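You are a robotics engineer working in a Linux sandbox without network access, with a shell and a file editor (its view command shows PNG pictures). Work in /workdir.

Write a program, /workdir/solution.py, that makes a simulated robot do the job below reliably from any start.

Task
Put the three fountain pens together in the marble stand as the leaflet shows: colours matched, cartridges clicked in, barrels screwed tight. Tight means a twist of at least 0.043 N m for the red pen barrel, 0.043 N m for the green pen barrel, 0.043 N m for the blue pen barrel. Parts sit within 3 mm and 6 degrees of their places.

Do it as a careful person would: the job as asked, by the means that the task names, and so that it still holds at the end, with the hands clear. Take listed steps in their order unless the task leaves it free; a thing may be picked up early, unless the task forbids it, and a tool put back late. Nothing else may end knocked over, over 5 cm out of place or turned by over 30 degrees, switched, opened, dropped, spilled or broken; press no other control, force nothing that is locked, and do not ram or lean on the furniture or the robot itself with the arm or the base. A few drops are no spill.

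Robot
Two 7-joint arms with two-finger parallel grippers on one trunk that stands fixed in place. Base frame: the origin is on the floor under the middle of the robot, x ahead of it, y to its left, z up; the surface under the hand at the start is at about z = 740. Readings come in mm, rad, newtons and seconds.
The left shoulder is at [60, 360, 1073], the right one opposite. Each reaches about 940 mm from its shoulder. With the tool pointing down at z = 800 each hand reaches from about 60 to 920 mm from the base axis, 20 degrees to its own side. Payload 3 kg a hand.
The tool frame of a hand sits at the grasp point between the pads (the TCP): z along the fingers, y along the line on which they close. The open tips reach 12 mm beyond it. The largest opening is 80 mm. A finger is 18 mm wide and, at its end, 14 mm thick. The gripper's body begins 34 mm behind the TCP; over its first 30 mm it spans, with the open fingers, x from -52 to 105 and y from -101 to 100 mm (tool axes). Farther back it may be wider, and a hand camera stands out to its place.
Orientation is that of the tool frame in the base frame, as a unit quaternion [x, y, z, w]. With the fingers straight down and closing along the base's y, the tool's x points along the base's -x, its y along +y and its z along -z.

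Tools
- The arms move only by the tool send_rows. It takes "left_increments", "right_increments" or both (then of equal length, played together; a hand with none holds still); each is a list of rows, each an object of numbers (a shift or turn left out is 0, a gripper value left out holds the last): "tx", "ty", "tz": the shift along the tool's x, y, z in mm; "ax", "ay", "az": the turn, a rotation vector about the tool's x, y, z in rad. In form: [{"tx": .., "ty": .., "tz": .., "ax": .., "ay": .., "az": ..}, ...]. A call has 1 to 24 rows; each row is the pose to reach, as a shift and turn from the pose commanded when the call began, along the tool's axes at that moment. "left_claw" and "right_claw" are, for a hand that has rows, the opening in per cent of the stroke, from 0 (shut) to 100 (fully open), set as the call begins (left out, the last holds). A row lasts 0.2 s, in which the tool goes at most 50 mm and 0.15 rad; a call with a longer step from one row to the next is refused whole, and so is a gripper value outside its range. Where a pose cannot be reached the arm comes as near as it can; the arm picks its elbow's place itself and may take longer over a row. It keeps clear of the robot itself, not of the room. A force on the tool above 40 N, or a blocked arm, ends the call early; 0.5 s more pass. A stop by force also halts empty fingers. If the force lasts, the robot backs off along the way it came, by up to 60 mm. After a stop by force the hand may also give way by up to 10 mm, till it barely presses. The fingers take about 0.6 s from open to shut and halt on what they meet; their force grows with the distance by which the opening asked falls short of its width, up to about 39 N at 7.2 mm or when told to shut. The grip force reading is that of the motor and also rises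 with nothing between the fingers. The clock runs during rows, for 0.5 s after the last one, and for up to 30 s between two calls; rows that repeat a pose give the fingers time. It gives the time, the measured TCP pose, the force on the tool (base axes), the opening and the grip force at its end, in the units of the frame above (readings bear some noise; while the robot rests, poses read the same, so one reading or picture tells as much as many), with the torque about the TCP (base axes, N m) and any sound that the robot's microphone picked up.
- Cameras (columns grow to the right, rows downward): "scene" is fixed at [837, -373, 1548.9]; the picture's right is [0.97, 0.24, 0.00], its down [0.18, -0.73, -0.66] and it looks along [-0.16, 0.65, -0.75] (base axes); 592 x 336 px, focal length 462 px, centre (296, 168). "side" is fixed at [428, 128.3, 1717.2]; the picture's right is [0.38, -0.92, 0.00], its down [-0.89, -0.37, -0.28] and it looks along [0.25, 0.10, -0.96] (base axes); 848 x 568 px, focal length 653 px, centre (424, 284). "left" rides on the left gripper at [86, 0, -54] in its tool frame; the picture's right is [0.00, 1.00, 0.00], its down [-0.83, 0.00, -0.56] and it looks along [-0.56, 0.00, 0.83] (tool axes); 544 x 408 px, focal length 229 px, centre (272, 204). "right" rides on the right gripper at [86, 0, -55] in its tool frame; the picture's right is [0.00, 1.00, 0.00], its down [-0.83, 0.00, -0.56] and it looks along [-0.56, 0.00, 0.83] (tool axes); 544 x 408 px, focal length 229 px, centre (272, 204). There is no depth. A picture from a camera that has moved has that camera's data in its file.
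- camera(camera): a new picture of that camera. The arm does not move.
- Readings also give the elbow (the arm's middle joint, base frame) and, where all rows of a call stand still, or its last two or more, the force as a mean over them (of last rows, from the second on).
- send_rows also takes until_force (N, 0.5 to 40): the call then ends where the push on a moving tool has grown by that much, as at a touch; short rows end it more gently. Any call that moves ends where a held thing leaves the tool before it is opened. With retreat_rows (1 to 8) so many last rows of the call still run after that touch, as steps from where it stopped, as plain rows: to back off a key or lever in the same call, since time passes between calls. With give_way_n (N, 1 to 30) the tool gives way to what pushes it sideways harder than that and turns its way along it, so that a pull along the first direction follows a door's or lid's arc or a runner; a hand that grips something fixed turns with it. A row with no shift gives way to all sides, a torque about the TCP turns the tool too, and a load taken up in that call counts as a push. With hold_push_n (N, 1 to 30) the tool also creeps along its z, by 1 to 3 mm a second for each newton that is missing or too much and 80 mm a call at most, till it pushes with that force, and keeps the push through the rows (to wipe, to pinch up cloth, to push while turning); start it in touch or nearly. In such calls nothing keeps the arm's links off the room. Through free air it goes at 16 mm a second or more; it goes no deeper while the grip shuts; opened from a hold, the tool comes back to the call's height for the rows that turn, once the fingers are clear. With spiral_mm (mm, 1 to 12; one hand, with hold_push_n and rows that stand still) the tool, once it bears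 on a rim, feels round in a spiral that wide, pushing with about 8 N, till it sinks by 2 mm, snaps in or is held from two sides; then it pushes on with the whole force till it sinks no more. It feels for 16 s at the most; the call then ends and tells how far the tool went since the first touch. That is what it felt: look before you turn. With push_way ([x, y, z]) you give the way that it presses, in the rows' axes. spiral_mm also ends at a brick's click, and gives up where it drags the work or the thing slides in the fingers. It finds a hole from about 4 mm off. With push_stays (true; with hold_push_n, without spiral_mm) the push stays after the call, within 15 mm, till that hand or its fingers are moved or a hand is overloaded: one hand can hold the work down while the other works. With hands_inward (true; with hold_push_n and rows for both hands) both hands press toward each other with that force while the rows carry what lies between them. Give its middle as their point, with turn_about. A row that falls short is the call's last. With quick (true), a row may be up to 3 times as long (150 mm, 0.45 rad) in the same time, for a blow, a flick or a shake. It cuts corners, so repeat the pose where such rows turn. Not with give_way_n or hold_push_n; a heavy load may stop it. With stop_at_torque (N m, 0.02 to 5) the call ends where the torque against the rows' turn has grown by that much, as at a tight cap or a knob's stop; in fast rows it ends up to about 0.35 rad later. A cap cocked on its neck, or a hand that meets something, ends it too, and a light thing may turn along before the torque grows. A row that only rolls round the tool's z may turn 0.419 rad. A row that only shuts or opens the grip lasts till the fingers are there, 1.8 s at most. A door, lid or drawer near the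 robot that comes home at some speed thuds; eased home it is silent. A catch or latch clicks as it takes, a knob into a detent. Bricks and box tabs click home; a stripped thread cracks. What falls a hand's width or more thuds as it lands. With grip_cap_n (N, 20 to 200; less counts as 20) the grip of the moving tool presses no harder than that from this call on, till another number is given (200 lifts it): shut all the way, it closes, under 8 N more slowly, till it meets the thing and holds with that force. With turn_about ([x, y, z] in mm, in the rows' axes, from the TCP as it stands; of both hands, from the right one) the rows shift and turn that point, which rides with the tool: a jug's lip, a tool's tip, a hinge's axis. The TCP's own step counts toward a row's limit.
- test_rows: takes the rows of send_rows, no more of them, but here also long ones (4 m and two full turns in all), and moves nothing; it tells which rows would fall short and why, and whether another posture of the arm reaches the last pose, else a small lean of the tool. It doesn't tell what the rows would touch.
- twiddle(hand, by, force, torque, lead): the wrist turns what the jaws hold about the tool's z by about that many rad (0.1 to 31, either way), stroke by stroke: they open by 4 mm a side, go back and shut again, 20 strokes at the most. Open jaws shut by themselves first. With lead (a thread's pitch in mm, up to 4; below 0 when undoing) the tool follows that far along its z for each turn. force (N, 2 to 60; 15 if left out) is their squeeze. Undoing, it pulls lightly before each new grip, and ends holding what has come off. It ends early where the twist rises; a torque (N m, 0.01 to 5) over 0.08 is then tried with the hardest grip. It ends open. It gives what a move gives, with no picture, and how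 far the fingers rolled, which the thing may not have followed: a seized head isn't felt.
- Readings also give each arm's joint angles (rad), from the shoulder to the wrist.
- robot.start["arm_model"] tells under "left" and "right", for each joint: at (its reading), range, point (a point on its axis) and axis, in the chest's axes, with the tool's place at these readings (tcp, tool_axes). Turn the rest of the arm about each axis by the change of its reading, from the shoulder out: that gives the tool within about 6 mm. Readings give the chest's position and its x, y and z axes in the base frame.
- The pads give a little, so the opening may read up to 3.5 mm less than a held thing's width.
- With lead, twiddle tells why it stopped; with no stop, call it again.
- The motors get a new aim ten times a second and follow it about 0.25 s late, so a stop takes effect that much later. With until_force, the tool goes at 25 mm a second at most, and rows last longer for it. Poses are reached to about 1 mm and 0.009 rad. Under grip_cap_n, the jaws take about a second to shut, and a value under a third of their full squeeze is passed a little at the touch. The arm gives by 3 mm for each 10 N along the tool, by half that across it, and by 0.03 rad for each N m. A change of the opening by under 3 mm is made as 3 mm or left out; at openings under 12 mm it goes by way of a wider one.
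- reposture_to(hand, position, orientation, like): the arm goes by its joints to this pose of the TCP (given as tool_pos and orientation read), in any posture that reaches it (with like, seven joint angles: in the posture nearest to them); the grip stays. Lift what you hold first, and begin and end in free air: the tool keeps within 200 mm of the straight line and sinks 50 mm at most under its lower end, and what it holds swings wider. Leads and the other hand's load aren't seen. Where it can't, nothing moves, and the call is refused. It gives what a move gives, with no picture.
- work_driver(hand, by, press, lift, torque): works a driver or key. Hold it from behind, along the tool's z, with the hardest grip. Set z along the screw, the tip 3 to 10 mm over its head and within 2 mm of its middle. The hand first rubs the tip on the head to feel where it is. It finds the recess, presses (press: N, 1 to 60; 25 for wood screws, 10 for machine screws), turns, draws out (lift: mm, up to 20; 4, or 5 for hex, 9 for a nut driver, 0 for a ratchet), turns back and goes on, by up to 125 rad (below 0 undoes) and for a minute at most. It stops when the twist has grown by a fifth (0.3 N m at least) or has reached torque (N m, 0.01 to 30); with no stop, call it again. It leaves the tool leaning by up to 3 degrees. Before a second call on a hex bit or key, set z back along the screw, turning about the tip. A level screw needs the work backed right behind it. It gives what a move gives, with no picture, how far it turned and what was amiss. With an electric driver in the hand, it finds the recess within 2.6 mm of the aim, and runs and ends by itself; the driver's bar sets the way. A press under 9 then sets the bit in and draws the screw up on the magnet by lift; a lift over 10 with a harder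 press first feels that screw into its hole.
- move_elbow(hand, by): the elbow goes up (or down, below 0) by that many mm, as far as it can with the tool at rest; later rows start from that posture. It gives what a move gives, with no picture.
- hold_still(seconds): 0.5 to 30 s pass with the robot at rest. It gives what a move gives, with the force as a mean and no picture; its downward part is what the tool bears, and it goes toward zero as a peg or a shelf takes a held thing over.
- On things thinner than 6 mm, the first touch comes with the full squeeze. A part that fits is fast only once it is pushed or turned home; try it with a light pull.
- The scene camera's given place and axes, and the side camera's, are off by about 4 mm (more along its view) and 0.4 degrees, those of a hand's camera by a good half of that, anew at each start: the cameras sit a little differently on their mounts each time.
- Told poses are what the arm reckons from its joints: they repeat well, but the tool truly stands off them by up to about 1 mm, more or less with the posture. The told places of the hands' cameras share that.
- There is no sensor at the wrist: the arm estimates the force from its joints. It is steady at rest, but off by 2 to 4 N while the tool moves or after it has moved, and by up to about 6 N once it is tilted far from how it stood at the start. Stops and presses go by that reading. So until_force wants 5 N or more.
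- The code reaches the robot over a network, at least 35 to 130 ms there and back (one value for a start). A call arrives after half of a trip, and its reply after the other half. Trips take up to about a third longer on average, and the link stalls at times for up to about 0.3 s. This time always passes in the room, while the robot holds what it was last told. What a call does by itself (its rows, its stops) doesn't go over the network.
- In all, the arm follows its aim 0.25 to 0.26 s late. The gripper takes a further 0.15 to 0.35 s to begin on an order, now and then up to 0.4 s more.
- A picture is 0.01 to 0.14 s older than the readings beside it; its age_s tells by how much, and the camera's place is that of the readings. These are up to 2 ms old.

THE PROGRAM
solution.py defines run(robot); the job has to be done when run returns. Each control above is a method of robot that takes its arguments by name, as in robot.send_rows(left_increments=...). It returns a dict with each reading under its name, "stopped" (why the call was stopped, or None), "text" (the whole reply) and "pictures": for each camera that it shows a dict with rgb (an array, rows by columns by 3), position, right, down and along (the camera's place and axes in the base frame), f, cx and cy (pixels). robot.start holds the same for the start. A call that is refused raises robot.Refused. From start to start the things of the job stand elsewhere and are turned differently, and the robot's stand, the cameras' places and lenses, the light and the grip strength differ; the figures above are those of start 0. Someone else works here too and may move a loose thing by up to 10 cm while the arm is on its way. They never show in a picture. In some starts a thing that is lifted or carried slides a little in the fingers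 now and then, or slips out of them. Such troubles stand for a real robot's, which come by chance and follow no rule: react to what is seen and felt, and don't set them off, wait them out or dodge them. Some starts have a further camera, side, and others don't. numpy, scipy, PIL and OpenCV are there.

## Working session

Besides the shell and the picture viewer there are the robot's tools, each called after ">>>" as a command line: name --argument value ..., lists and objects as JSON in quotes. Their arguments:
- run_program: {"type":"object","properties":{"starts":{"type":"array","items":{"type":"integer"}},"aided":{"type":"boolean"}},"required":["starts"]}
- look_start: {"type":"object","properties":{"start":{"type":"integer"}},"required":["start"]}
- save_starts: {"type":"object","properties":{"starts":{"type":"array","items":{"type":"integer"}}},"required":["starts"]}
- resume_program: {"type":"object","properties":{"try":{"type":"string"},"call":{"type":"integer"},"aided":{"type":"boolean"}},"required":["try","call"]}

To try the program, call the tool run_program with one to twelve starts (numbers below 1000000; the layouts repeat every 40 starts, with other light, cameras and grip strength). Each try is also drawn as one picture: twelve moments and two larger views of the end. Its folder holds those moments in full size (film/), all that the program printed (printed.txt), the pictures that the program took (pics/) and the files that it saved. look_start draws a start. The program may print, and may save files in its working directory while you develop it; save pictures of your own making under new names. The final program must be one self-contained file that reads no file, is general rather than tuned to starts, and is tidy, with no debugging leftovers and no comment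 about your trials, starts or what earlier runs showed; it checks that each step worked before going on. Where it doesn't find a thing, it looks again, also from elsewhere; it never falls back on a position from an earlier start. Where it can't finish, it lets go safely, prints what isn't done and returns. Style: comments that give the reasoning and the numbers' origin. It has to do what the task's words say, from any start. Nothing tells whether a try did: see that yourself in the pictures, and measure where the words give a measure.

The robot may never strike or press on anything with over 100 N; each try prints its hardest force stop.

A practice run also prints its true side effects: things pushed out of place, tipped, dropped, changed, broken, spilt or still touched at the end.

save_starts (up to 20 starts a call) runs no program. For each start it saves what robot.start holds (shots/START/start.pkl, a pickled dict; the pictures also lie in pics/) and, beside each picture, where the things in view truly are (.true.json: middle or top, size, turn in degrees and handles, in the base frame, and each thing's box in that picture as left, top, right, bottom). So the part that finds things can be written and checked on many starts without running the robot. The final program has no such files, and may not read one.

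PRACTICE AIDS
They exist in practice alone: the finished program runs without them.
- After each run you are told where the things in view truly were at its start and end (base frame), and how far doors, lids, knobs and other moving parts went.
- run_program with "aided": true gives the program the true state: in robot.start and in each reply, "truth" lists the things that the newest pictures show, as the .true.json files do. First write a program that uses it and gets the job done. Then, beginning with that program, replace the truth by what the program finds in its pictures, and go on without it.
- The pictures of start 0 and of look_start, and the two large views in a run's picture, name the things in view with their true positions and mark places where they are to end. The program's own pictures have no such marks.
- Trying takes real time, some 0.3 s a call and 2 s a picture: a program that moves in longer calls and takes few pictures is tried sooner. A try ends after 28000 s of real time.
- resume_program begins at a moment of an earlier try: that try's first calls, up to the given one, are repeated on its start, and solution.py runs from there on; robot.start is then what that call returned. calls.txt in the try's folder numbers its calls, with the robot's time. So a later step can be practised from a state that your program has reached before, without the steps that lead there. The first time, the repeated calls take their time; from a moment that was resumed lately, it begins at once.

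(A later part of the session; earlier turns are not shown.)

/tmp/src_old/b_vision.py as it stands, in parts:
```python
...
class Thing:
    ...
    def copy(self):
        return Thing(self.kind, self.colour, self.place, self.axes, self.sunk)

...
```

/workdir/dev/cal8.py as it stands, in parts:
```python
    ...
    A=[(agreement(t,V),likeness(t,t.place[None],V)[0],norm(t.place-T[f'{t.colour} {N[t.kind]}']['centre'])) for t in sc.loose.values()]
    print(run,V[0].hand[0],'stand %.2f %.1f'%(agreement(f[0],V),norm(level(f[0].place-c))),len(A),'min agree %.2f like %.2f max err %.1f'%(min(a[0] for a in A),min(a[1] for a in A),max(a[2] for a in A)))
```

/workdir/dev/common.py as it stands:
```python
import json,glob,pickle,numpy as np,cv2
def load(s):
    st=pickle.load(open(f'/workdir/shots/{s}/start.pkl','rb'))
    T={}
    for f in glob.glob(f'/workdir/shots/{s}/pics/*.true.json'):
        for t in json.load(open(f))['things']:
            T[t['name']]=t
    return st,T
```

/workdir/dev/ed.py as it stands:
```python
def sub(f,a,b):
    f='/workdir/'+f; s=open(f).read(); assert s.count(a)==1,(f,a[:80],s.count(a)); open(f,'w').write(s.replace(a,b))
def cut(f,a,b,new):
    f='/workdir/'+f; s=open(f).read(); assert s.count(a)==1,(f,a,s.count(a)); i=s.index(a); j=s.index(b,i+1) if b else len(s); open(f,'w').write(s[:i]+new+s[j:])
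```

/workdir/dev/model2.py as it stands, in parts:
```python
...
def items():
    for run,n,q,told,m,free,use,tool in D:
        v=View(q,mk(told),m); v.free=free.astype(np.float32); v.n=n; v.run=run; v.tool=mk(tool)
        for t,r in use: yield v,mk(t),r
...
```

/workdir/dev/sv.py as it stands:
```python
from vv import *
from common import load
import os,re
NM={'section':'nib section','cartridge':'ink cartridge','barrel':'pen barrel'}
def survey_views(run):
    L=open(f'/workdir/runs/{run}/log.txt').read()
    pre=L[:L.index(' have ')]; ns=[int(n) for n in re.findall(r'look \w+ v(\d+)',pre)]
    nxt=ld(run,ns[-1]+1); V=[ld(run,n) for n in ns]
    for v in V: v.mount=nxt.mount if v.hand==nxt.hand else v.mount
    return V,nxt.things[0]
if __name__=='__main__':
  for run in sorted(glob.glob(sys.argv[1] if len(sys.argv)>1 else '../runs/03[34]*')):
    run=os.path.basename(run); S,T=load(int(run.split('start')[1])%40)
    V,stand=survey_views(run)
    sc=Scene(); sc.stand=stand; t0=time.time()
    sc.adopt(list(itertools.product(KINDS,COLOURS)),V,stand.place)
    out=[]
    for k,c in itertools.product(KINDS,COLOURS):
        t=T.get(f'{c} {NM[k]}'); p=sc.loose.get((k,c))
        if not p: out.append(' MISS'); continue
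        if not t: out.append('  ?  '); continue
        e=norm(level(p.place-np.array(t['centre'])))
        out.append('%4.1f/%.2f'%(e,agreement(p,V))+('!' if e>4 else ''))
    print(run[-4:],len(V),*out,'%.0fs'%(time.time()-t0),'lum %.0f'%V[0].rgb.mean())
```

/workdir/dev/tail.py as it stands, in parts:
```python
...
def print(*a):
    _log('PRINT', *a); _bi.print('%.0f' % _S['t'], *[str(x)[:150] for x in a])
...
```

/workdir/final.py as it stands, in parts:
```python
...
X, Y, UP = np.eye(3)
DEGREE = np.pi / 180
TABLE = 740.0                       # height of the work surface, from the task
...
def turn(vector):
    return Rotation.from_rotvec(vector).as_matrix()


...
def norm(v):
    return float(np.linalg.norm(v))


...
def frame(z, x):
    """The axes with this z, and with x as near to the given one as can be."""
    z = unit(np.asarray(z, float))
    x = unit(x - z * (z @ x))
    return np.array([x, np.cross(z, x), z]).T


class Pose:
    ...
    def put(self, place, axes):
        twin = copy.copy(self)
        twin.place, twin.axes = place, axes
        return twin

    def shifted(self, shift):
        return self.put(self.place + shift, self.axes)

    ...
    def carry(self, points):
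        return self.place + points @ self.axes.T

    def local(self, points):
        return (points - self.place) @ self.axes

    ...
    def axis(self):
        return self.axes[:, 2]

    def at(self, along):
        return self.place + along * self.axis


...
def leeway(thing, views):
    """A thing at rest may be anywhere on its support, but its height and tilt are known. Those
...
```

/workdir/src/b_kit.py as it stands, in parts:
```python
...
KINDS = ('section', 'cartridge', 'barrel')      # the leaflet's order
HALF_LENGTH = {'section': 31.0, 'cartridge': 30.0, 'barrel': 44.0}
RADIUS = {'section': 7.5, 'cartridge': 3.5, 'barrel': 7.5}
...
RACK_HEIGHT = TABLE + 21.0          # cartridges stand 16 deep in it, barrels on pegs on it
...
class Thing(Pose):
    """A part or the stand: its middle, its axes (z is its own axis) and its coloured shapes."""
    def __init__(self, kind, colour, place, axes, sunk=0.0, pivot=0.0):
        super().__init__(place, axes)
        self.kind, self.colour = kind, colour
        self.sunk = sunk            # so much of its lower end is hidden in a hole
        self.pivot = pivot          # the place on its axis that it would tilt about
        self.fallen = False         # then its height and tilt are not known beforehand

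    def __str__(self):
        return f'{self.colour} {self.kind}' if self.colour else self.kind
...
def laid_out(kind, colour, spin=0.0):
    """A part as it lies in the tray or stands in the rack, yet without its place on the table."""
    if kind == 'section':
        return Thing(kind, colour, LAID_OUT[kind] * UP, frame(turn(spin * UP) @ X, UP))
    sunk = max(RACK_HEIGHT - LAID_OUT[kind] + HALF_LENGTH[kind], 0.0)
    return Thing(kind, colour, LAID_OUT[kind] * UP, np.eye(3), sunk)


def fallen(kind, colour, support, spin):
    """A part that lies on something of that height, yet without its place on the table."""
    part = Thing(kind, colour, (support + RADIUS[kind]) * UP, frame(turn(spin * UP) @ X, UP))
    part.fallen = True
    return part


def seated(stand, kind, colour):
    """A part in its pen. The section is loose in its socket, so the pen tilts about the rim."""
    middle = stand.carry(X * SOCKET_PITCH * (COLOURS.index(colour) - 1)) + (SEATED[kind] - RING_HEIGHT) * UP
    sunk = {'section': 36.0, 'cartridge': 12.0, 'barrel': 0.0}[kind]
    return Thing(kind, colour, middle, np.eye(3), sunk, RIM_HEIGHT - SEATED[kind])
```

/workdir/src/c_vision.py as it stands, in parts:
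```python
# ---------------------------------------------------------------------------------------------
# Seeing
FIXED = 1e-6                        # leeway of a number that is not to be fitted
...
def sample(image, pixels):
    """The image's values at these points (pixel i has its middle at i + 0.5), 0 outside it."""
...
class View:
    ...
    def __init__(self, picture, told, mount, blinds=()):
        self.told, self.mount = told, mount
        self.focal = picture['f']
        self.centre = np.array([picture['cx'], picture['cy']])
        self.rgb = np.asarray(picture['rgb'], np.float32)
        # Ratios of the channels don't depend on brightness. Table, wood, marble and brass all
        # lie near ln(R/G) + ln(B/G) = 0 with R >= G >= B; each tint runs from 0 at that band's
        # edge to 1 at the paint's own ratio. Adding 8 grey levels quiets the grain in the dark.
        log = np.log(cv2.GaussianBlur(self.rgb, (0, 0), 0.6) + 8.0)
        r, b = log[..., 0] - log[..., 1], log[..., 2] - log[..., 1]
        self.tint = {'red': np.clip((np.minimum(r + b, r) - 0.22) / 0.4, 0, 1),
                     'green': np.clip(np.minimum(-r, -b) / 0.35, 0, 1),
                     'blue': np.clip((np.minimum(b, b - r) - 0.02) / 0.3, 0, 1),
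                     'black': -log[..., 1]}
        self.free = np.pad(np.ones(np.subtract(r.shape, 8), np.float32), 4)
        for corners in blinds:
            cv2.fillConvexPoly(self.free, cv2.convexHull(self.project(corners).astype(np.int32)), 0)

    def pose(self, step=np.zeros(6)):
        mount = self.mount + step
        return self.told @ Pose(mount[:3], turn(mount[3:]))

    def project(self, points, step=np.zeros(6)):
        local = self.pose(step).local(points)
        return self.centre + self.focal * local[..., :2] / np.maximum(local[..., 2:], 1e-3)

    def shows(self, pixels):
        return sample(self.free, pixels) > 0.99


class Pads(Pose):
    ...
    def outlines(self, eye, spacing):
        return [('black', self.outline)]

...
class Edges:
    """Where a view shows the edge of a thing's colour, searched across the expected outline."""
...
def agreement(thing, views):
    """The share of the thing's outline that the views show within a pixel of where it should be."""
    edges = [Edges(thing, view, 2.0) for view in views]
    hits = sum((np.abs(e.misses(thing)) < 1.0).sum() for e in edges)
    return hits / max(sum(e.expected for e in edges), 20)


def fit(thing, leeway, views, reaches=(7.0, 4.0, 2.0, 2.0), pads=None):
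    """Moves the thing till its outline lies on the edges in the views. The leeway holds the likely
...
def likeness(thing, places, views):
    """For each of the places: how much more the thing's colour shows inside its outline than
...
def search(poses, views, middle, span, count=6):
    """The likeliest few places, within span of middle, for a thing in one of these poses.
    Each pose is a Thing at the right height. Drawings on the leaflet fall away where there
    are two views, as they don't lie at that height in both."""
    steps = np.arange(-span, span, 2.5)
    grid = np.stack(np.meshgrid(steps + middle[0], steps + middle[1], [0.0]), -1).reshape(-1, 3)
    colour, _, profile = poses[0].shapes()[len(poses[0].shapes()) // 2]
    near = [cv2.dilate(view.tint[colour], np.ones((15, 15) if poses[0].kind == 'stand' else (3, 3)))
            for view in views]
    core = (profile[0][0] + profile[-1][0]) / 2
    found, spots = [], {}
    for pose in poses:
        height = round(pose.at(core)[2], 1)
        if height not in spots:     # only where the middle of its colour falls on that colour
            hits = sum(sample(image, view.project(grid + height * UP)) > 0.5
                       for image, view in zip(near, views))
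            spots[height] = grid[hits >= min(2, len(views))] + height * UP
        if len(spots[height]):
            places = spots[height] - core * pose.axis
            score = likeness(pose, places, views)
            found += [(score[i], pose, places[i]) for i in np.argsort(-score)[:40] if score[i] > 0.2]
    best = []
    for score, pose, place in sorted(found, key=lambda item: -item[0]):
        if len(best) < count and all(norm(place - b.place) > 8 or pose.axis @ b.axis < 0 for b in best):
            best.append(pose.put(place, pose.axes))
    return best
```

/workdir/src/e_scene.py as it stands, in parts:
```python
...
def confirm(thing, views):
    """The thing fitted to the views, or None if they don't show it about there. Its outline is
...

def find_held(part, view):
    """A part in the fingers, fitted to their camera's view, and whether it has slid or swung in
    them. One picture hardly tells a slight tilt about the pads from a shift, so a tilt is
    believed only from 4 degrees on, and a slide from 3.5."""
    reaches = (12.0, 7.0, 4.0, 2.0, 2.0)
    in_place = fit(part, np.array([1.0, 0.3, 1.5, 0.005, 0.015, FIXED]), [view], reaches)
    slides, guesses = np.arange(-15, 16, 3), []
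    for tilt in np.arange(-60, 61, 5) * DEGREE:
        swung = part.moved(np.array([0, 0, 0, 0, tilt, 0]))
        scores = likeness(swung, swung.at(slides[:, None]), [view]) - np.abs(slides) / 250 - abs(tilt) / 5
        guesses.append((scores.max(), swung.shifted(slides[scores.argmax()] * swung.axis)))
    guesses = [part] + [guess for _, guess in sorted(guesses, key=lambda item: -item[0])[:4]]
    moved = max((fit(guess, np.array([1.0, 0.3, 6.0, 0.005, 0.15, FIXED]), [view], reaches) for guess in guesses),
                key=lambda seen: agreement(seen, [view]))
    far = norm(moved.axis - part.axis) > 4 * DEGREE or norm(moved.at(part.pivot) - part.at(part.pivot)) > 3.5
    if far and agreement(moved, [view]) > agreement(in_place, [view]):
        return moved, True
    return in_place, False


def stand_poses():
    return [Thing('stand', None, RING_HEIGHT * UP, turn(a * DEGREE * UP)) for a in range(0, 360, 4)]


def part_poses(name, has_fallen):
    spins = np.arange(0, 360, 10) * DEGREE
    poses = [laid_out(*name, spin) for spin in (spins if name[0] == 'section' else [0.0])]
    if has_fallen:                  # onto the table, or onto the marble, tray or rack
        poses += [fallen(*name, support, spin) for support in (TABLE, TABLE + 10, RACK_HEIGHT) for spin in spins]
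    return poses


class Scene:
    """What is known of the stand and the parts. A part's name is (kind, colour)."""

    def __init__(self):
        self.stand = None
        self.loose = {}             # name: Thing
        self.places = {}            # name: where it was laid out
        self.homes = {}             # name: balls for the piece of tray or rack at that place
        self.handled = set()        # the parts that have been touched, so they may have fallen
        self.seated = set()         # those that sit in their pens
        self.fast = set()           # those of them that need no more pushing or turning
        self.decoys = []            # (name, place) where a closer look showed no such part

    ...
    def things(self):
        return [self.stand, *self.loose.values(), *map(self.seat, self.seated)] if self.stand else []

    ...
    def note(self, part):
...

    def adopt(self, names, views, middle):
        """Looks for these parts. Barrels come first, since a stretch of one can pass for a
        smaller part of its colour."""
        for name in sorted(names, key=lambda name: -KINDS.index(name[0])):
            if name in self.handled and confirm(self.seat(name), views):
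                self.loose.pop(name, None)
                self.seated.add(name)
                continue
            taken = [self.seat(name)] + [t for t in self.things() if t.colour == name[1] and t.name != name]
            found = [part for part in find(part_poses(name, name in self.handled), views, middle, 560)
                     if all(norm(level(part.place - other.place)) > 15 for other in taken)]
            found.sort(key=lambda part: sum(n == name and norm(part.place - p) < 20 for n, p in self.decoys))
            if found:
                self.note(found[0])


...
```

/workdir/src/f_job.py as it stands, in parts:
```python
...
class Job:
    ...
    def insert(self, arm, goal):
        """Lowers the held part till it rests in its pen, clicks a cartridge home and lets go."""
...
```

View /workdir/dev/m.png

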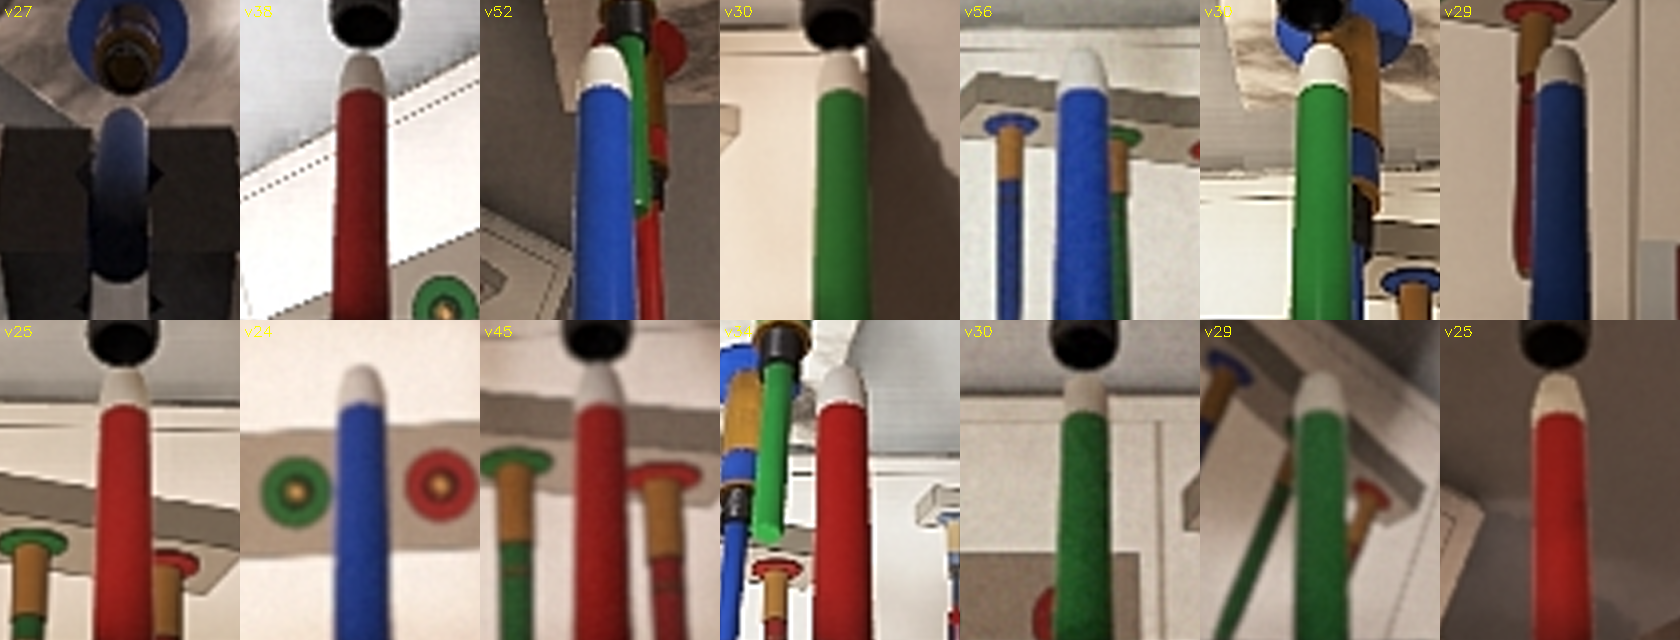

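```bash
cd /workdir; cp -r src src_v5; cat > /tmp/e1.py <<'E'
import sys; sys.path.insert(0,'/workdir/dev')
from ed import *
V='src/c_vision.py'; S='src/e_scene.py'; J='src/f_job.py'; K='src/b_kit.py'; A='src/d_arm.py'
sub(V,"""        for corners in blinds:
            cv2.fillConvexPoly(self.free, cv2.convexHull(self.project(corners).astype(np.int32)), 0)
""","""        for points in blinds:
            self.blind(points)

    def blind(self, points, margin=0):
        hull = cv2.convexHull(np.clip(self.project(points), -5000, 5000).astype(np.int32))
        cv2.fillConvexPoly(self.free, hull, 0)
        cv2.polylines(self.free, [hull], True, 0, 1 + 2 * margin)

    def without(self, colour, things):
        \"\"\"A copy that is blind where these things show that colour, and 2 pixels around.\"\"\"
        twin = copy.copy(self)
        twin.free = self.free.copy()
        for thing in things:
            for paint, (edge, _, _) in thing.outlines(thing.local(self.pose().place), 2.0):
                if paint == colour and len(edge):
                    twin.blind(thing.carry(edge), 2)
        return twin
""")
sub(V,"""            hits = sum(sample(image, view.project(grid + height * UP)) > 0.5
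                       for image, view in zip(near, views))""","""            hits = sum(sample(image, view.project(grid + height * UP)) > 0.5
                       for image, view in zip(near, views))""")

cut(K,"def fallen(kind","def seated(",'''def fallen(kind, colour, height, axis):
    """A part that has been let go of, yet without its place on the table."""
    part = Thing(kind, colour, height * UP, frame(axis, UP if axis[2] == 0 else X))
    part.fallen = True
    return part


''')
sub(K,"""        self.fallen = False         # then its height and tilt are not known beforehand
""","""        self.fallen = False         # then its height and tilt are not known beforehand
        self.examined = False       # whether it has been looked at from near by
""")

cut(S,"def find_held(","def stand_poses",'''def find_held(part, view, margin):
    """A part in the fingers, fitted to their camera's view, and whether it has slid or swung in
    them. One picture hardly tells a slight tilt about the pads from a shift, so a tilt is
    believed only from 4 degrees on and a slide from 3.5, and only if it agrees better by margin."""
    reaches = (12.0, 7.0, 4.0, 2.0, 2.0)
    in_place = fit(part, np.array([1.0, 0.3, 1.5, 0.005, 0.015, FIXED]), [view], reaches)
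    slides, guesses = np.arange(-15, 16, 3), []
    for tilt in np.arange(-60, 61, 5) * DEGREE:
        swung = part.moved(np.array([0, 0, 0, 0, tilt, 0]))
        scores = likeness(swung, swung.at(slides[:, None]), [view]) - np.abs(slides) / 250 - abs(tilt) / 5
        guesses.append((scores.max(), swung.shifted(slides[scores.argmax()] * swung.axis)))
    guesses = [part] + [guess for _, guess in sorted(guesses, key=lambda item: -item[0])[:4]]
    moved = max((fit(guess, np.array([1.0, 0.3, 6.0, 0.005, 0.15, FIXED]), [view], reaches) for guess in guesses),
                key=lambda seen: agreement(seen, [view]))
    far = norm(moved.axis - part.axis) > 4 * DEGREE or norm(moved.at(part.pivot) - part.at(part.pivot)) > 3.5
    if far and agreement(moved, [view]) > agreement(in_place, [view]) + margin:
        return moved, True
    return in_place, False


''')
cut(S,"def part_poses(","class Scene",'''def part_poses(name, has_fallen):
    kind, spins = name[0], np.arange(0, 360, 10) * DEGREE
    poses = [laid_out(*name, spin) for spin in (spins if kind == 'section' else [0.0])]
    if has_fallen:                  # onto the table, or onto the tray, rack or marble
        poses += [fallen(*name, support + RADIUS[kind], turn(spin * UP) @ X)
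                  for support in (TABLE, TABLE + 10, RACK_HEIGHT) for spin in spins]
    if has_fallen and kind == 'barrel':     # it can stand on its open end
        poses.append(fallen(*name, TABLE + HALF_LENGTH[kind], UP))
    return poses


''')
sub(S,"""        self.handled = set()        # the parts that have been touched, so they may have fallen
""","""        self.handled = {}           # name: where it was last touched, so it may have fallen there
""")
cut(S,"    def adopt(","# ------",'''    def check_seat(self, name, views):
        """Whether the views show the part in its pen. One that has snagged above its seat is noted
        as loose, to be set in again."""
        seat = self.seat(name)
        seen = [confirm(seat.shifted(lift * UP), views) for lift in (0, 6, 12, 18)]
        seen = max(filter(None, seen), key=lambda part: agreement(part, views), default=None)
        self.seated.discard(name)
        if seen and seen.place[2] - seat.place[2] < 4:
            self.loose.pop(name, None)
            self.seated.add(name)
        elif seen:
            seen.fallen = True
            self.note(seen)
        return bool(seen)

    def adopt(self, names, views, middle, span=560):
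        """Looks for these parts, and returns the names of those it found. A stretch of a barrel or
        a ring can pass for a smaller part, so barrels come first and what is known is left out."""
        found = []
        for name in sorted(names, key=lambda name: -KINDS.index(name[0])):
            if name in self.handled and self.check_seat(name, views):
                found.append(name)
                continue
            others = [thing for thing in self.things() if thing.name != name]
            rest = [view.without(name[1], others) for view in views]
            for part in find(part_poses(name, name in self.handled), rest, middle, span):
                if all(other != name or norm(part.place - place) > 15 for other, place in self.decoys):
                    self.note(part)
                    found.append(name)
                    break
        return found


''')
E
python3 /tmp/e1.py; cd dev; python3 sv.py '../runs/034*'
```

```text
1000 6  1.0/0.90  1.3/0.81  0.2/1.00  0.9/0.99  0.9/0.85  0.7/0.92  0.3/0.75  0.5/0.64  0.3/0.60 4s lum 137
1001 6  0.9/0.83  0.5/0.85  0.5/0.81  0.4/0.93  0.7/0.65  0.5/0.85  0.4/0.59  0.5/0.89  0.8/0.56 4s lum 111
1002 6  0.3/0.84  0.5/0.84  0.8/0.84  0.9/1.00  0.7/0.70  0.3/0.91  2.2/0.56  1.0/0.79  1.5/0.55 4s lum 136
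1003 6  1.6/0.77  2.5/0.92  1.6/0.89  0.6/0.98  0.7/0.81  0.1/1.00  1.0/0.84  0.8/0.75  1.6/0.74 4s lum 132
1004 6  0.2/0.79  0.9/0.81  0.5/0.76  0.7/0.97  0.4/0.99  0.6/0.98  0.3/0.92  1.0/0.90  0.3/0.89 3s lum 116
1005 6  0.7/0.78  1.6/0.84  1.8/0.79  0.9/0.92  0.7/0.92  1.2/0.98  1.1/0.73  0.4/0.82  1.0/0.79 4s lum 144
1006 6  0.7/0.88  1.1/0.83  0.5/0.94  0.3/0.80  0.6/0.94  0.4/0.68  0.5/0.76  0.5/0.59  0.4/0.66 4s lum 122
1008 6  0.5/0.86  0.7/0.77  0.4/0.96  0.8/0.86  0.6/0.88  1.0/1.00  0.2/0.76  0.9/0.72  1.6/0.64 4s lum 138
1010 6  0.2/0.85  1.2/0.81  0.4/0.92  0.8/0.63  1.6/0.81  0.9/0.84  1.5/0.54  0.4/0.64  0.9/0.56 4s lum 155
1011 6  0.8/0.68  0.8/0.86  0.0/0.63  3.4/0.94  1.7/0.65  3.1/0.93  0.8/0.69  0.7/0.78  0.9/0.66 4s lum 123
1012 6  1.4/0.67  1.5/0.77  1.3/0.88  1.1/1.00  MISS  0.8/0.89  1.0/0.63  0.8/0.46  MISS 3s lum 119
1056 6  1.0/0.72  1.0/0.74  1.3/0.85  1.3/0.99  MISS  1.5/0.88  1.3/0.78  0.8/0.58  1.0/0.54 4s lum 114
```

```bash
cd /workdir/dev; cat > sv2.py <<'E'
from sv import *
for run,k,c in (('034_start1012','cartridge','green'),('034_start1056','cartridge','green'),('034_start1012','barrel','blue'),('034_start1001','cartridge','green'),('033_start1009','cartridge','red')):
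    S,T=load(int(run.split('start')[1])%40); V,stand=survey_views(run)
    t=laid_out(k,c); t=t.put(np.array(T[f'{c} {NM[k]}']['centre'],float),t.axes); s=fit(t,leeway(t,V),V)
    print(run,k,c,s.place-t.place,'agree %.2f like %.2f'%(agreement(s,V),likeness(s,s.place[None],V)[0]))
    for v in V:
        px=v.project(s.at(np.linspace(-10,25,6)[:,None]))
        print('  ',v.n,v.shows(v.project(s.place[None]))[0],'a %.2f n %d l %.2f'%(agreement(s,[v]),Edges(s,v,2.).expected,likeness(s,s.place[None],[v])[0]),sample(v.rgb,px).mean(0),sample(v.tint[c],px))
E
python3 sv2.py
```

```text
034_start1012 cartridge green [ 0.18  2.3  -0.02] agree 0.58 like 0.35
   1 True a 0.79 n 38 l 0.53 [29.34 49.21 16.52] [0.02 0.36 0.83 0.92 0.97 1.  ]
   2 False a 0.00 n 0 l 0.00 [0. 0. 0.] [0. 0. 0. 0. 0. 0.]
   3 True a 0.26 n 38 l 0.12 [26.3  26.58  7.36] [0.   0.   0.   0.   0.15 0.92]
   4 True a 0.67 n 46 l 0.39 [17.6  23.86  8.89] [0.29 0.26 0.2  0.32 0.73 0.99]
   5 False a 0.00 n 0 l 0.00 [0. 0. 0.] [0. 0. 0. 0. 0. 0.]
   6 False a 0.00 n 0 l 0.00 [0. 0. 0.] [0. 0. 0. 0. 0. 0.]
034_start1056 cartridge green [ 0.64  2.74 -0.02] agree 0.50 like 0.25
   1 True a 0.74 n 34 l 0.40 [24.05 35.01  9.58] [0.   0.18 0.47 0.61 0.64 1.  ]
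   2 False a 0.00 n 0 l 0.00 [0. 0. 0.] [0. 0. 0. 0. 0. 0.]
   3 True a 0.26 n 34 l 0.10 [26.37 22.24  4.73] [0.   0.   0.   0.   0.26 0.57]
   4 False a 0.00 n 0 l 0.00 [51.67 39.94 33.9 ] [0. 0. 0. 0. 0. 0.]
   5 False a 0.00 n 0 l 0.00 [0. 0. 0.] [0. 0. 0. 0. 0. 0.]
   6 False a 0.00 n 0 l 0.00 [0. 0. 0.] [0. 0. 0. 0. 0. 0.]
034_start1012 barrel blue [0.77 0.75 0.17] agree 0.37 like 0.55
   1 True a 0.48 n 90 l 0.74 [28.55 32.79 58.59] [1. 1. 1. 1. 1. 1.]
   2 True a 0.49 n 122 l 0.40 [41.99 43.72 76.39] [0.45 0.72 1.   1.   1.   1.  ]
   3 True a 0.47 n 98 l 0.65 [27.14 27.74 41.4 ] [0.75 0.96 0.99 1.   1.   1.  ]
   4 True a 0.22 n 81 l 0.51 [19.95 20.98 28.93] [1.   1.   1.   0.97 0.   0.  ]
   5 True a 0.23 n 143 l 0.47 [24.79 30.43 44.54] [1.   1.   0.88 0.92 0.92 0.9 ]
   6 False a 0.00 n 0 l 0.00 [0. 0. 0.] [0. 0. 0. 0. 0. 0.]
034_start1001 cartridge green [-0.49  0.54 -0.03] agree 0.63 like 0.46
   1 True a 0.79 n 28 l 0.57 [33.25 51.5  15.24] [0.14 0.33 0.62 0.84 0.87 1.  ]
   2 False a 0.00 n 0 l 0.00 [0. 0. 0.] [0. 0. 0. 0. 0. 0.]
   3 True a 0.57 n 30 l 0.33 [68.29 46.33 17.94] [0.   0.   0.06 0.57 0.69 0.77]
   4 True a 0.56 n 34 l 0.48 [22.48 31.61  8.71] [0.   0.   0.45 0.69 1.   0.95]
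   5 False a 0.00 n 0 l 0.00 [0. 0. 0.] [0. 0. 0. 0. 0. 0.]
   6 False a 0.00 n 0 l 0.00 [0. 0. 0.] [0. 0. 0. 0. 0. 0.]
033_start1009 cartridge red [0.76 0.73 0.  ] agree 0.97 like 0.00
   1 False a 0.00 n 0 l 0.00 [0. 0. 0.] [0. 0. 0. 0. 0. 0.]
   2 False a 0.35 n 7 l 0.00 [18.9   2.42  2.08] [1. 1. 0. 0. 0. 0.]
   3 True a 0.95 n 19 l 1.00 [69.31 11.9   9.63] [1. 1. 1. 1. 1. 1.]
   4 False a 0.10 n 3 l 0.00 [6.48 0.37 0.15] [1. 0. 0. 0. 0. 0.]
   5 False a 0.00 n 0 l 0.00 [0. 0. 0.] [0. 0. 0. 0. 0. 0.]
   6 False a 0.05 n 1 l 0.00 [0. 0. 0.] [0. 0. 0. 0. 0. 0.]
```

```bash
cd /workdir; python3 - <<'E'
import re,glob,numpy as np
R={}
for run in sorted(glob.glob('runs/03[34]*')):
    ctx=None;k=0;vn=0;lastv=-1
    for l in open(run+'/log.txt'):
        m=re.search(r'#\d+ (pick|insert|let_go|screw|survey|seek|press|put_down) ',l+' ')
        if m: ctx=m[1];k=0
        m=re.search(r'look \w+ v(\d+)',l)
        if m: vn=int(m[1]);k+=1
        m=re.search(r'confirm (OK|NO) (\w+) (\w+)@.* a ([\d.]+) l ([-\d.]+)',l)
        if m and vn!=lastv and ctx in('pick','insert','let_go'):
            lastv=vn; R.setdefault((ctx,m[3],min(k,2)),[]).append((float(m[4]),float(m[5]),m[1],run[-4:],vn,m[2]))
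for k,r in sorted(R.items()):
    a=np.array([x[:2] for x in r]); print(k,len(r),'a',np.percentile(a[:,0],[0,5,25,50]).round(2),'l',np.percentile(a[:,1],[0,5,25,50]).round(2),'NO',sum(x[2]=='NO' for x in r))
    print('     ',[x for x in sorted(r) if (x[0]<0.56 and k[0]=='pick') or x[2]=='NO'][:12])
E
```

```text
('insert', 'cartridge', 1) 62 a [0.   0.82 0.9  0.93] l [0.   0.88 0.95 1.  ] NO 2
      [(0.0, 0.0, 'NO', '1056', 113, 'blue'), (0.13, 0.0, 'NO', '1056', 117, 'blue')]
('insert', 'cartridge', 2) 58 a [0.29 0.74 0.79 0.84] l [0.24 0.85 0.87 0.88] NO 1
      [(0.29, 0.24, 'NO', '1056', 118, 'blue')]
('insert', 'section', 1) 61 a [0.17 0.19 0.22 0.25] l [-0.75  0.8   0.9   0.95] NO 2
      [(0.18, -0.75, 'NO', '1007', 27, 'blue'), (0.37, 0.31, 'NO', '1009', 39, 'red')]
('insert', 'section', 2) 61 a [0.16 0.25 0.4  0.45] l [-0.68  0.98  1.    1.  ] NO 1
      [(0.16, -0.68, 'NO', '1007', 28, 'blue')]
('let_go', 'barrel', 1) 77 a [0.45 0.66 0.77 0.84] l [0.71 0.81 0.88 0.88] NO 0
      []
('let_go', 'cartridge', 1) 57 a [0.84 0.9  0.92 0.94] l [0.78 0.92 1.   1.  ] NO 0
      []
('let_go', 'section', 1) 64 a [0.   0.12 0.3  0.38] l [0.   0.29 0.97 1.  ] NO 6
      [(0.0, 0.0, 'NO', '1001', 60, 'blue'), (0.0, 0.0, 'NO', '1002', 25, 'blue'), (0.11, 0.53, 'NO', '1056', 21, 'green'), (0.12, 0.58, 'NO', '1012', 44, 'green'), (0.14, 0.25, 'NO', '1000', 68, 'blue'), (0.28, 0.24, 'NO', '1003', 21, 'green')]
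('pick', 'barrel', 1) 57 a [0.51 0.7  0.81 0.87] l [0.79 0.89 0.98 0.99] NO 0
      [(0.51, 0.79, 'OK', '1000', 113, 'green')]
('pick', 'barrel', 2) 57 a [0.6  0.72 0.83 0.88] l [0.92 0.94 0.99 1.  ] NO 0
      []
('pick', 'cartridge', 1) 57 a [0.56 0.92 0.99 1.  ] l [0.75 0.85 0.94 1.  ] NO 0
      []
('pick', 'cartridge', 2) 57 a [0.68 0.74 0.93 0.96] l [0.8  0.92 0.98 1.  ] NO 0
      []
('pick', 'section', 1) 98 a [0.   0.05 0.78 0.9 ] l [-0.03  0.02  0.92  0.98] NO 12
      [(0.0, -0.03, 'NO', '1001', 102, 'red'), (0.0, 0.0, 'NO', '1001', 117, 'red'), (0.0, 0.0, 'NO', '1008', 70, 'green'), (0.0, 0.0, 'NO', '1008', 105, 'green'), (0.0, 0.0, 'NO', '1008', 113, 'green'), (0.06, 0.02, 'NO', '1001', 88, 'red'), (0.19, 0.76, 'NO', '1001', 64, 'red'), (0.31, 0.33, 'NO', '1008', 117, 'green'), (0.33, 0.43, 'NO', '1001', 130, 'red'), (0.35, 0.48, 'NO', '1008', 101, 'green'), (0.37, 0.32, 'NO', '1001', 75, 'red'), (0.39, 0.5, 'NO', '1008', 109, 'green')]
('pick', 'section', 2) 87 a [0.   0.47 0.63 0.69] l [0.   0.7  0.92 0.96] NO 4
      [(0.0, 0.0, 'NO', '1001', 43, 'red'), (0.0, 0.0, 'NO', '1012', 79, 'blue'), (0.23, 0.72, 'NO', '1011', 15, 'red'), (0.35, 0.46, 'NO', '1004', 41, 'red'), (0.47, 0.81, 'OK', '1056', 15, 'green'), (0.47, 0.85, 'OK', '1012', 35, 'green'), (0.47, 0.85, 'OK', '1023', 13, 'green'), (0.52, 0.93, 'OK', '1001', 143, 'blue'), (0.55, 0.88, 'OK', '1012', 8, 'red'), (0.55, 0.93, 'OK', '1010', 23, 'red')]
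```

```bash
cd /workdir/dev; cat sim.py; grep -h "no way\|could not move" ../runs/0[123]*/printed.txt | cut -d' ' -f2- | sort | uniq -c; awk '$1>=720 && $1<=764' ../runs/034_start1008/log.txt | grep -v ' have ' | cut -c1-150 | sed 's/  */ /g' | tail -32
```

```text
"""Kinematic dry run of the real program on a layout, with the true places; reports the nearest approach to wall and things."""
import sys,time
from common import load
exec(open('/workdir/final.py').read())
from vt import true_things
np.set_printoptions(suppress=True,precision=0,linewidth=250)
WALL={10:598,23:648,27:548,28:548}
def run_layout(s,verbose=False):
    st,T=load(s)
    class R: start=st; Refused=ValueError
    try: TT=[Thing(t.kind,t.colour,t.place,t.axes,t.sunk) for t in true_things(T)]
    except KeyError: return print(s,'incomplete truth')
    TT[0].place[2]=RING_HEIGHT
    rot=s in (7,9,23,35); n=unit(np.array([1,1,0.])) if rot else Y
    wall=WALL[s] if s in WALL else n@level(np.array(T['shop door lever']['centre']))-24
    lever=np.array([[x,wall-54,1021] for x in range(358,430,20)])@(turn(-np.pi/4*UP) if rot else np.eye(3)).T
    WA=WALL;j=Job(R); sc=j.scene; worst={}; phase=['start']; out=[]; calls=[0]
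    def check(arm,joints):
        place,axes,points,_=arm.forward(joints)
        for p,a,pt in zip(place,axes,points):
            P=Pose(p,a); H=P.carry(corners(hand_boxes(26.))).reshape(-1,3)
            links=np.linspace(pt[3],pt[5],6)
            v={'wall':min(wall-(H@n).max(),wall-(links@n).max()-70),
               'lever':min(clearance(P,26.,np.c_[lever,np.full(4,8)]),np.linalg.norm(links[:,None]-lever,axis=2).min()-78),
               'table':min(H[32:,2].min(),links[:,2].min()-70)-TABLE}
            if sc.stand and phase[0].startswith('~'):
                B=np.vstack([t.balls() for t in sc.things()]); v['kit']=min(clearance(P,26.,B),(np.linalg.norm(links[:,None]-B[:,:3],axis=2)-B[:,3]).min()-70)
            o=j.other(arm)
            if o.hold and phase[0].startswith('~'): v['load']=clearance(P,26.,(o.pose@o.hold).balls())
            for k,x in v.items():
                if x<worst.get(k,(1e9,))[0]: worst[k]=(x,arm.hand[0]+' '+phase[0])
    def setp(arm,pose,joints): arm.pose=arm.aim=pose; arm.joints=joints; arm.stopped=None; calls[0]+=1
    def follow(arm,poses,**o):
        js=arm.joints[None]; c=[0]
        for i in range(0,len(poses),9):
            a,b=arm.postures(poses[i:i+9],np.tile(js[-1],(len(poses[i:i+9]),1))); js=np.vstack([js,a]); c=np.r_[c,b]
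        pass; check(arm,js[::2]); check(arm,js[-1:])
        if np.isinf(c).any(): out.append('!short(%s)'%phase[0]) if '!short(%s)'%phase[0] not in out else 0
        setp(arm,poses[-1],js[-1])
        if arm.hand+'_claw' in o: arm.opening=max(o[arm.hand+'_claw']*.8,6)
        arm.clicked|='hold_push_n' in o
        return True
    def reposture(arm,goal,joints):
        old=phase[0]
        if not old.startswith('screw'): phase[0]='~'+old
        check(arm,np.linspace(arm.joints,joints,7)); phase[0]=old; setp(arm,goal,joints)
    Arm.follow=follow; Arm.reposture=reposture; Arm.look=lambda a:None
    G=globals(); G['confirm']=lambda t,v:t; G['fit']=lambda t,*a,**k:t; G['agreement']=lambda *a:1
    G['find_held']=lambda p,v:(p,False); hs=itertools.count(0,-3); j.barrel_height=lambda *a:next(hs)
    G['find']=lambda poses,*a:[TT[0]]
    def adopt(self,names,views,middle):
        for t in TT[1:]:
            if t.name in names: self.note(t)
    Scene.adopt=adopt
    def gs(): j.mark_room(TT[0].place); return TT[0].place
    j.guess_stand=gs
    def pd(*a):
        r=PD(*a); out.append('DRAG%s'%r[2]); drag.append(r[2]); return r
    drag=[]; G['plan_drag']=pd; sv=j.survey
    def survey():
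        while drag: TT[0].place=TT[0].place+drag.pop()
        sv()
    j.survey=survey
    def desc(p,a): return '%s%d/%d'%(a.hand[0],np.degrees(np.arccos(min(1,-p.axis[2])))+.5,np.degrees((bearing(-p.axes[:,0])-bearing(a.outward(p.place))+np.pi)%(2*np.pi)-np.pi))
    def wrap(name,fn=None):
        f=getattr(j,name)
        def g(*a):
            phase[0]=name+':'+cur[0]
            if fn: fn(*a)
            return f(*a)
        setattr(j,name,g)
    cur=['']
    def m(name):
        if cur[0]!=name[0][0]+name[1][0]: cur[0]=name[0][0]+name[1][0]; out.append('|'+cur[0])
    wrap('advance',m); wrap('pick'); wrap('pull_stand'); wrap('hand_over'); wrap('screw'); wrap('survey')
    f0=j.insert
    def ins(arm,goal):
        phase[0]='insert:'+cur[0]; feel=Arm.feel
        def fl(a,*legs):
            if len(legs)==4: legs=legs[:3]+((legs[3][0].shifted(7*UP),2),)
            r=feel(a,*legs); a.stopped='x' if len(legs)==4 else None; return r
        Arm.feel=fl
        try: f0(arm,goal)
        finally: Arm.feel=feel
        out.append('>'+desc(arm.pose,arm))
    j.insert=ins
    def pf(*a):
        r=PF(*a); out.append(desc(a[2]@r[1],r[0])); return r
    G['plan_fetch']=pf
    def pm(*a):
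        r=PM(*a); q=(r@a[1].hold).place
        if r is not a[1].aim: out.append('M%d,%d,%d'%tuple(q))
        return r
    def ps(*a):
        arm,stroke=PS(*a); out.append('S'+desc(sc.seat(('barrel',a[2]))@stroke[0],arm)+'x%d'%((len(stroke)-1)*7.5)); return arm,stroke
    G['plan_meeting']=pm; G['plan_stroke']=ps; G['PATIENCE']=18; G['print']=lambda *a:out.append('!'+' '.join(map(str,a)))
    t0=time.time()
    try: j.work()
    except Trouble as e: pass
    del G['print']
    print(s,' '.join('%s %.0f(%s)'%(k,*v) for k,v in worst.items()),'%.0fs'%(time.time()-t0),' '.join(o for o in out if verbose or o[0]=='!'),flush=True)
PM,PS,PF,PD=plan_meeting,plan_stroke,plan_fetch,plan_drag
v='-v' in sys.argv
for s in sys.argv[1:]:
    if s!='-v': run_layout(int(s),v)
      1 it found no way there; nothing moved
      2 the left hand could not move: it found no way there; nothing moved
     11 the right hand could not move: it found no way there; nothing moved
     11 the right hand could not move: row 1 steps farther than a row can; nothing moved
 725.4 #436 l repo [] [ 635.6 60.7 1020.8] z[ -0. -0. -100.] x[-89. 46. -0.] F [ 1.5 -0.2 -1.8] Mz 0.25 w 13.8 elb 264.1 q4 1.73
 727.4 #437 l repo [] [ 635.6 60.7 1020.9] z[ -0. 0. -100.] x[-14. 99. 0.] F [ 0.4 1.8 -0.8] Mz 0.01 w 13.8 elb 264.1 q4 1.73
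 727.4 #438 look left v79
 727.4 #438 hand_over left hand [[-11.00, 1.57], [-13.00, 1.57], [-15.00, 1.57], [10.00, 1.57]..8]
 727.4 #438 -> plan_meeting [ 604.3 91.8 1075.7] z[-28. -76. 59.] x[-20. -55. -81.] 0.9s
 734.6 #439 l repo [] [ 576.1 56.6 1004.2] z[-47. -28. -84.] x[-15. 96. -23.] F [0.4 1.5 0.7] Mz -0.04 w 13.8 elb 269.1 q4 1.66
 736.0 #440 l repo [] [ 552.8 43.1 1022. ] z[-66. -63. -41.] x[-30. 72. -63.] F [0.3 1.6 2.6] Mz -0.07 w 13.8 elb 277.0 q4 1.66
 737.3 #441 l repo [] [ 570. 50. 1054.2] z[-53. -84. 13.] x[-42. 13. -90.] F [-2.3 2. 4.2] Mz 0.36 w 13.8 elb 303.0 q4 1.74
 737.3 #442 PRINT the left hand could not move: it found no way there; nothing moved
 738.1 #443 l send [1, 0.0] [ 570. 50. 1054.2] z[-53. -84. 13.] x[-42. 13. -90.] F [-2.4 2. 4.3] Mz 0.35 w 13.8 elb 303.0 q4 1.74
 738.9 #444 l send [1] [ 570. 50. 1054.1] z[-53. -84. 13.] x[-42. 13. -90.] F [-2.4 1.8 4.1] Mz 0.34 w 13.8 elb 303.0 q4 1.74
 739.6 #445 r send [1, 32.5] [ 450.1 -299.6 1083.1] z[ -0. 0. -100.] x[-100. -1. 0.] F [0.3 0.6 1.6] Mz 0.05 w 26.0 elb -340.1 q4 2.52
 740.4 #446 r send [1] [ 450.1 -299.6 1083.1] z[ -0. 0. -100.] x[-100. -1. 0.] F [0.3 0.7 1.7] Mz 0.05 w 26.0 elb -340.1 q4 2.52
 740.4 #446 survey
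 741.9 #447 l repo [] [ 544.5 47. 1038.5] z[-63. -72. -29.] x[-51. 67. -55.] F [0.5 2.1 4.3] Mz 0.04 w 13.8 elb 288.0 q4 1.74
 743.2 #448 l repo [] [ 539.4 59.3 1029. ] z[-58. -47. -66.] x[-56. 82. -10.] F [0. 0.7 2.6] Mz -0.03 w 13.8 elb 287.0 q4 1.76
 744.6 #449 l repo [] [ 556.6 77.4 1034.5] z[-36. -20. -91.] x[-72. 68. 13.] F [ 1.3 0. -0.1] Mz -0.14 w 13.8 elb 283.8 q4 1.81
 745.9 #450 l repo [] [ 591.1 83.9 1061.7] z[ 0. 0. -100.] x[-89. 46. 0.] F [-0.1 -0.5 -2.3] Mz -0.06 w 13.8 elb 288.9 q4 1.89
 745.9 #451 look left v80
 748.1 #452 l repo [] [ 635.3 60.9 1021.2] z[ -0. 0. -100.] x[-89. -46. -0.] F [ 0.6 -0.2 0.6] Mz -0.02 w 13.8 elb 261.0 q4 1.73
 748.1 #453 look left v81
 750.2 #454 l repo [] [ 635.5 61.1 1021.4] z[ 0. 0. -100.] x[-89. 46. 0.] F [ 1.3 0.4 -0.9] Mz 0.06 w 13.8 elb 262.1 q4 1.73
 752.2 #455 l repo [] [ 635.6 61.1 1021.9] z[ -0. 0. -100.] x[-14. 99. 0.] F [ 0.2 -0.4 -0.6] Mz -0.05 w 13.8 elb 265.8 q4 1.73
 752.2 #456 look left v82
 752.2 #456 hand_over left hand [[-11.00, 1.57], [-13.00, 1.57], [-15.00, 1.57], [10.00, 1.57]..8]
 752.2 #456 -> plan_meeting [ 604.3 91.8 1075.7] z[-28. -76. 59.] x[-20. -55. -81.] 0.8s
 759.3 #457 l repo [] [ 575.8 56.9 1005.1] z[-47. -28. -84.] x[-16. 96. -23.] F [2.7 2. 0. ] Mz -0.11 w 13.8 elb 270.0 q4 1.66
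 760.7 #458 l repo [] [ 552. 43.5 1022.9] z[-66. -63. -40.] x[-30. 72. -63.] F [-0.4 2.1 2.2] Mz 0.07 w 13.8 elb 277.1 q4 1.65
 762.0 #459 l repo [] [ 569.4 49.7 1054.3] z[-54. -83. 13.] x[-42. 13. -90.] F [-3.1 3.7 3.3] Mz 0.55 w 13.8 elb 303.0 q4 1.74
 762.0 #460 PRINT the left hand could not move: it found no way there; nothing moved
 762.9 #461 l send [1, 0.0] [ 569.4 49.7 1054.3] z[-54. -83. 13.] x[-42. 13. -90.] F [-3.1 3.5 3.4] Mz 0.53 w 13.8 elb 303.0 q4 1.74
 763.6 #462 l send [1] [ 569.4 49.7 1054.3] z[-54. -83. 13.] x[-42. 13. -90.] F [-3.1 3.4 3.4] Mz 0.54 w 13.8 elb 303.0 q4 1.74
```

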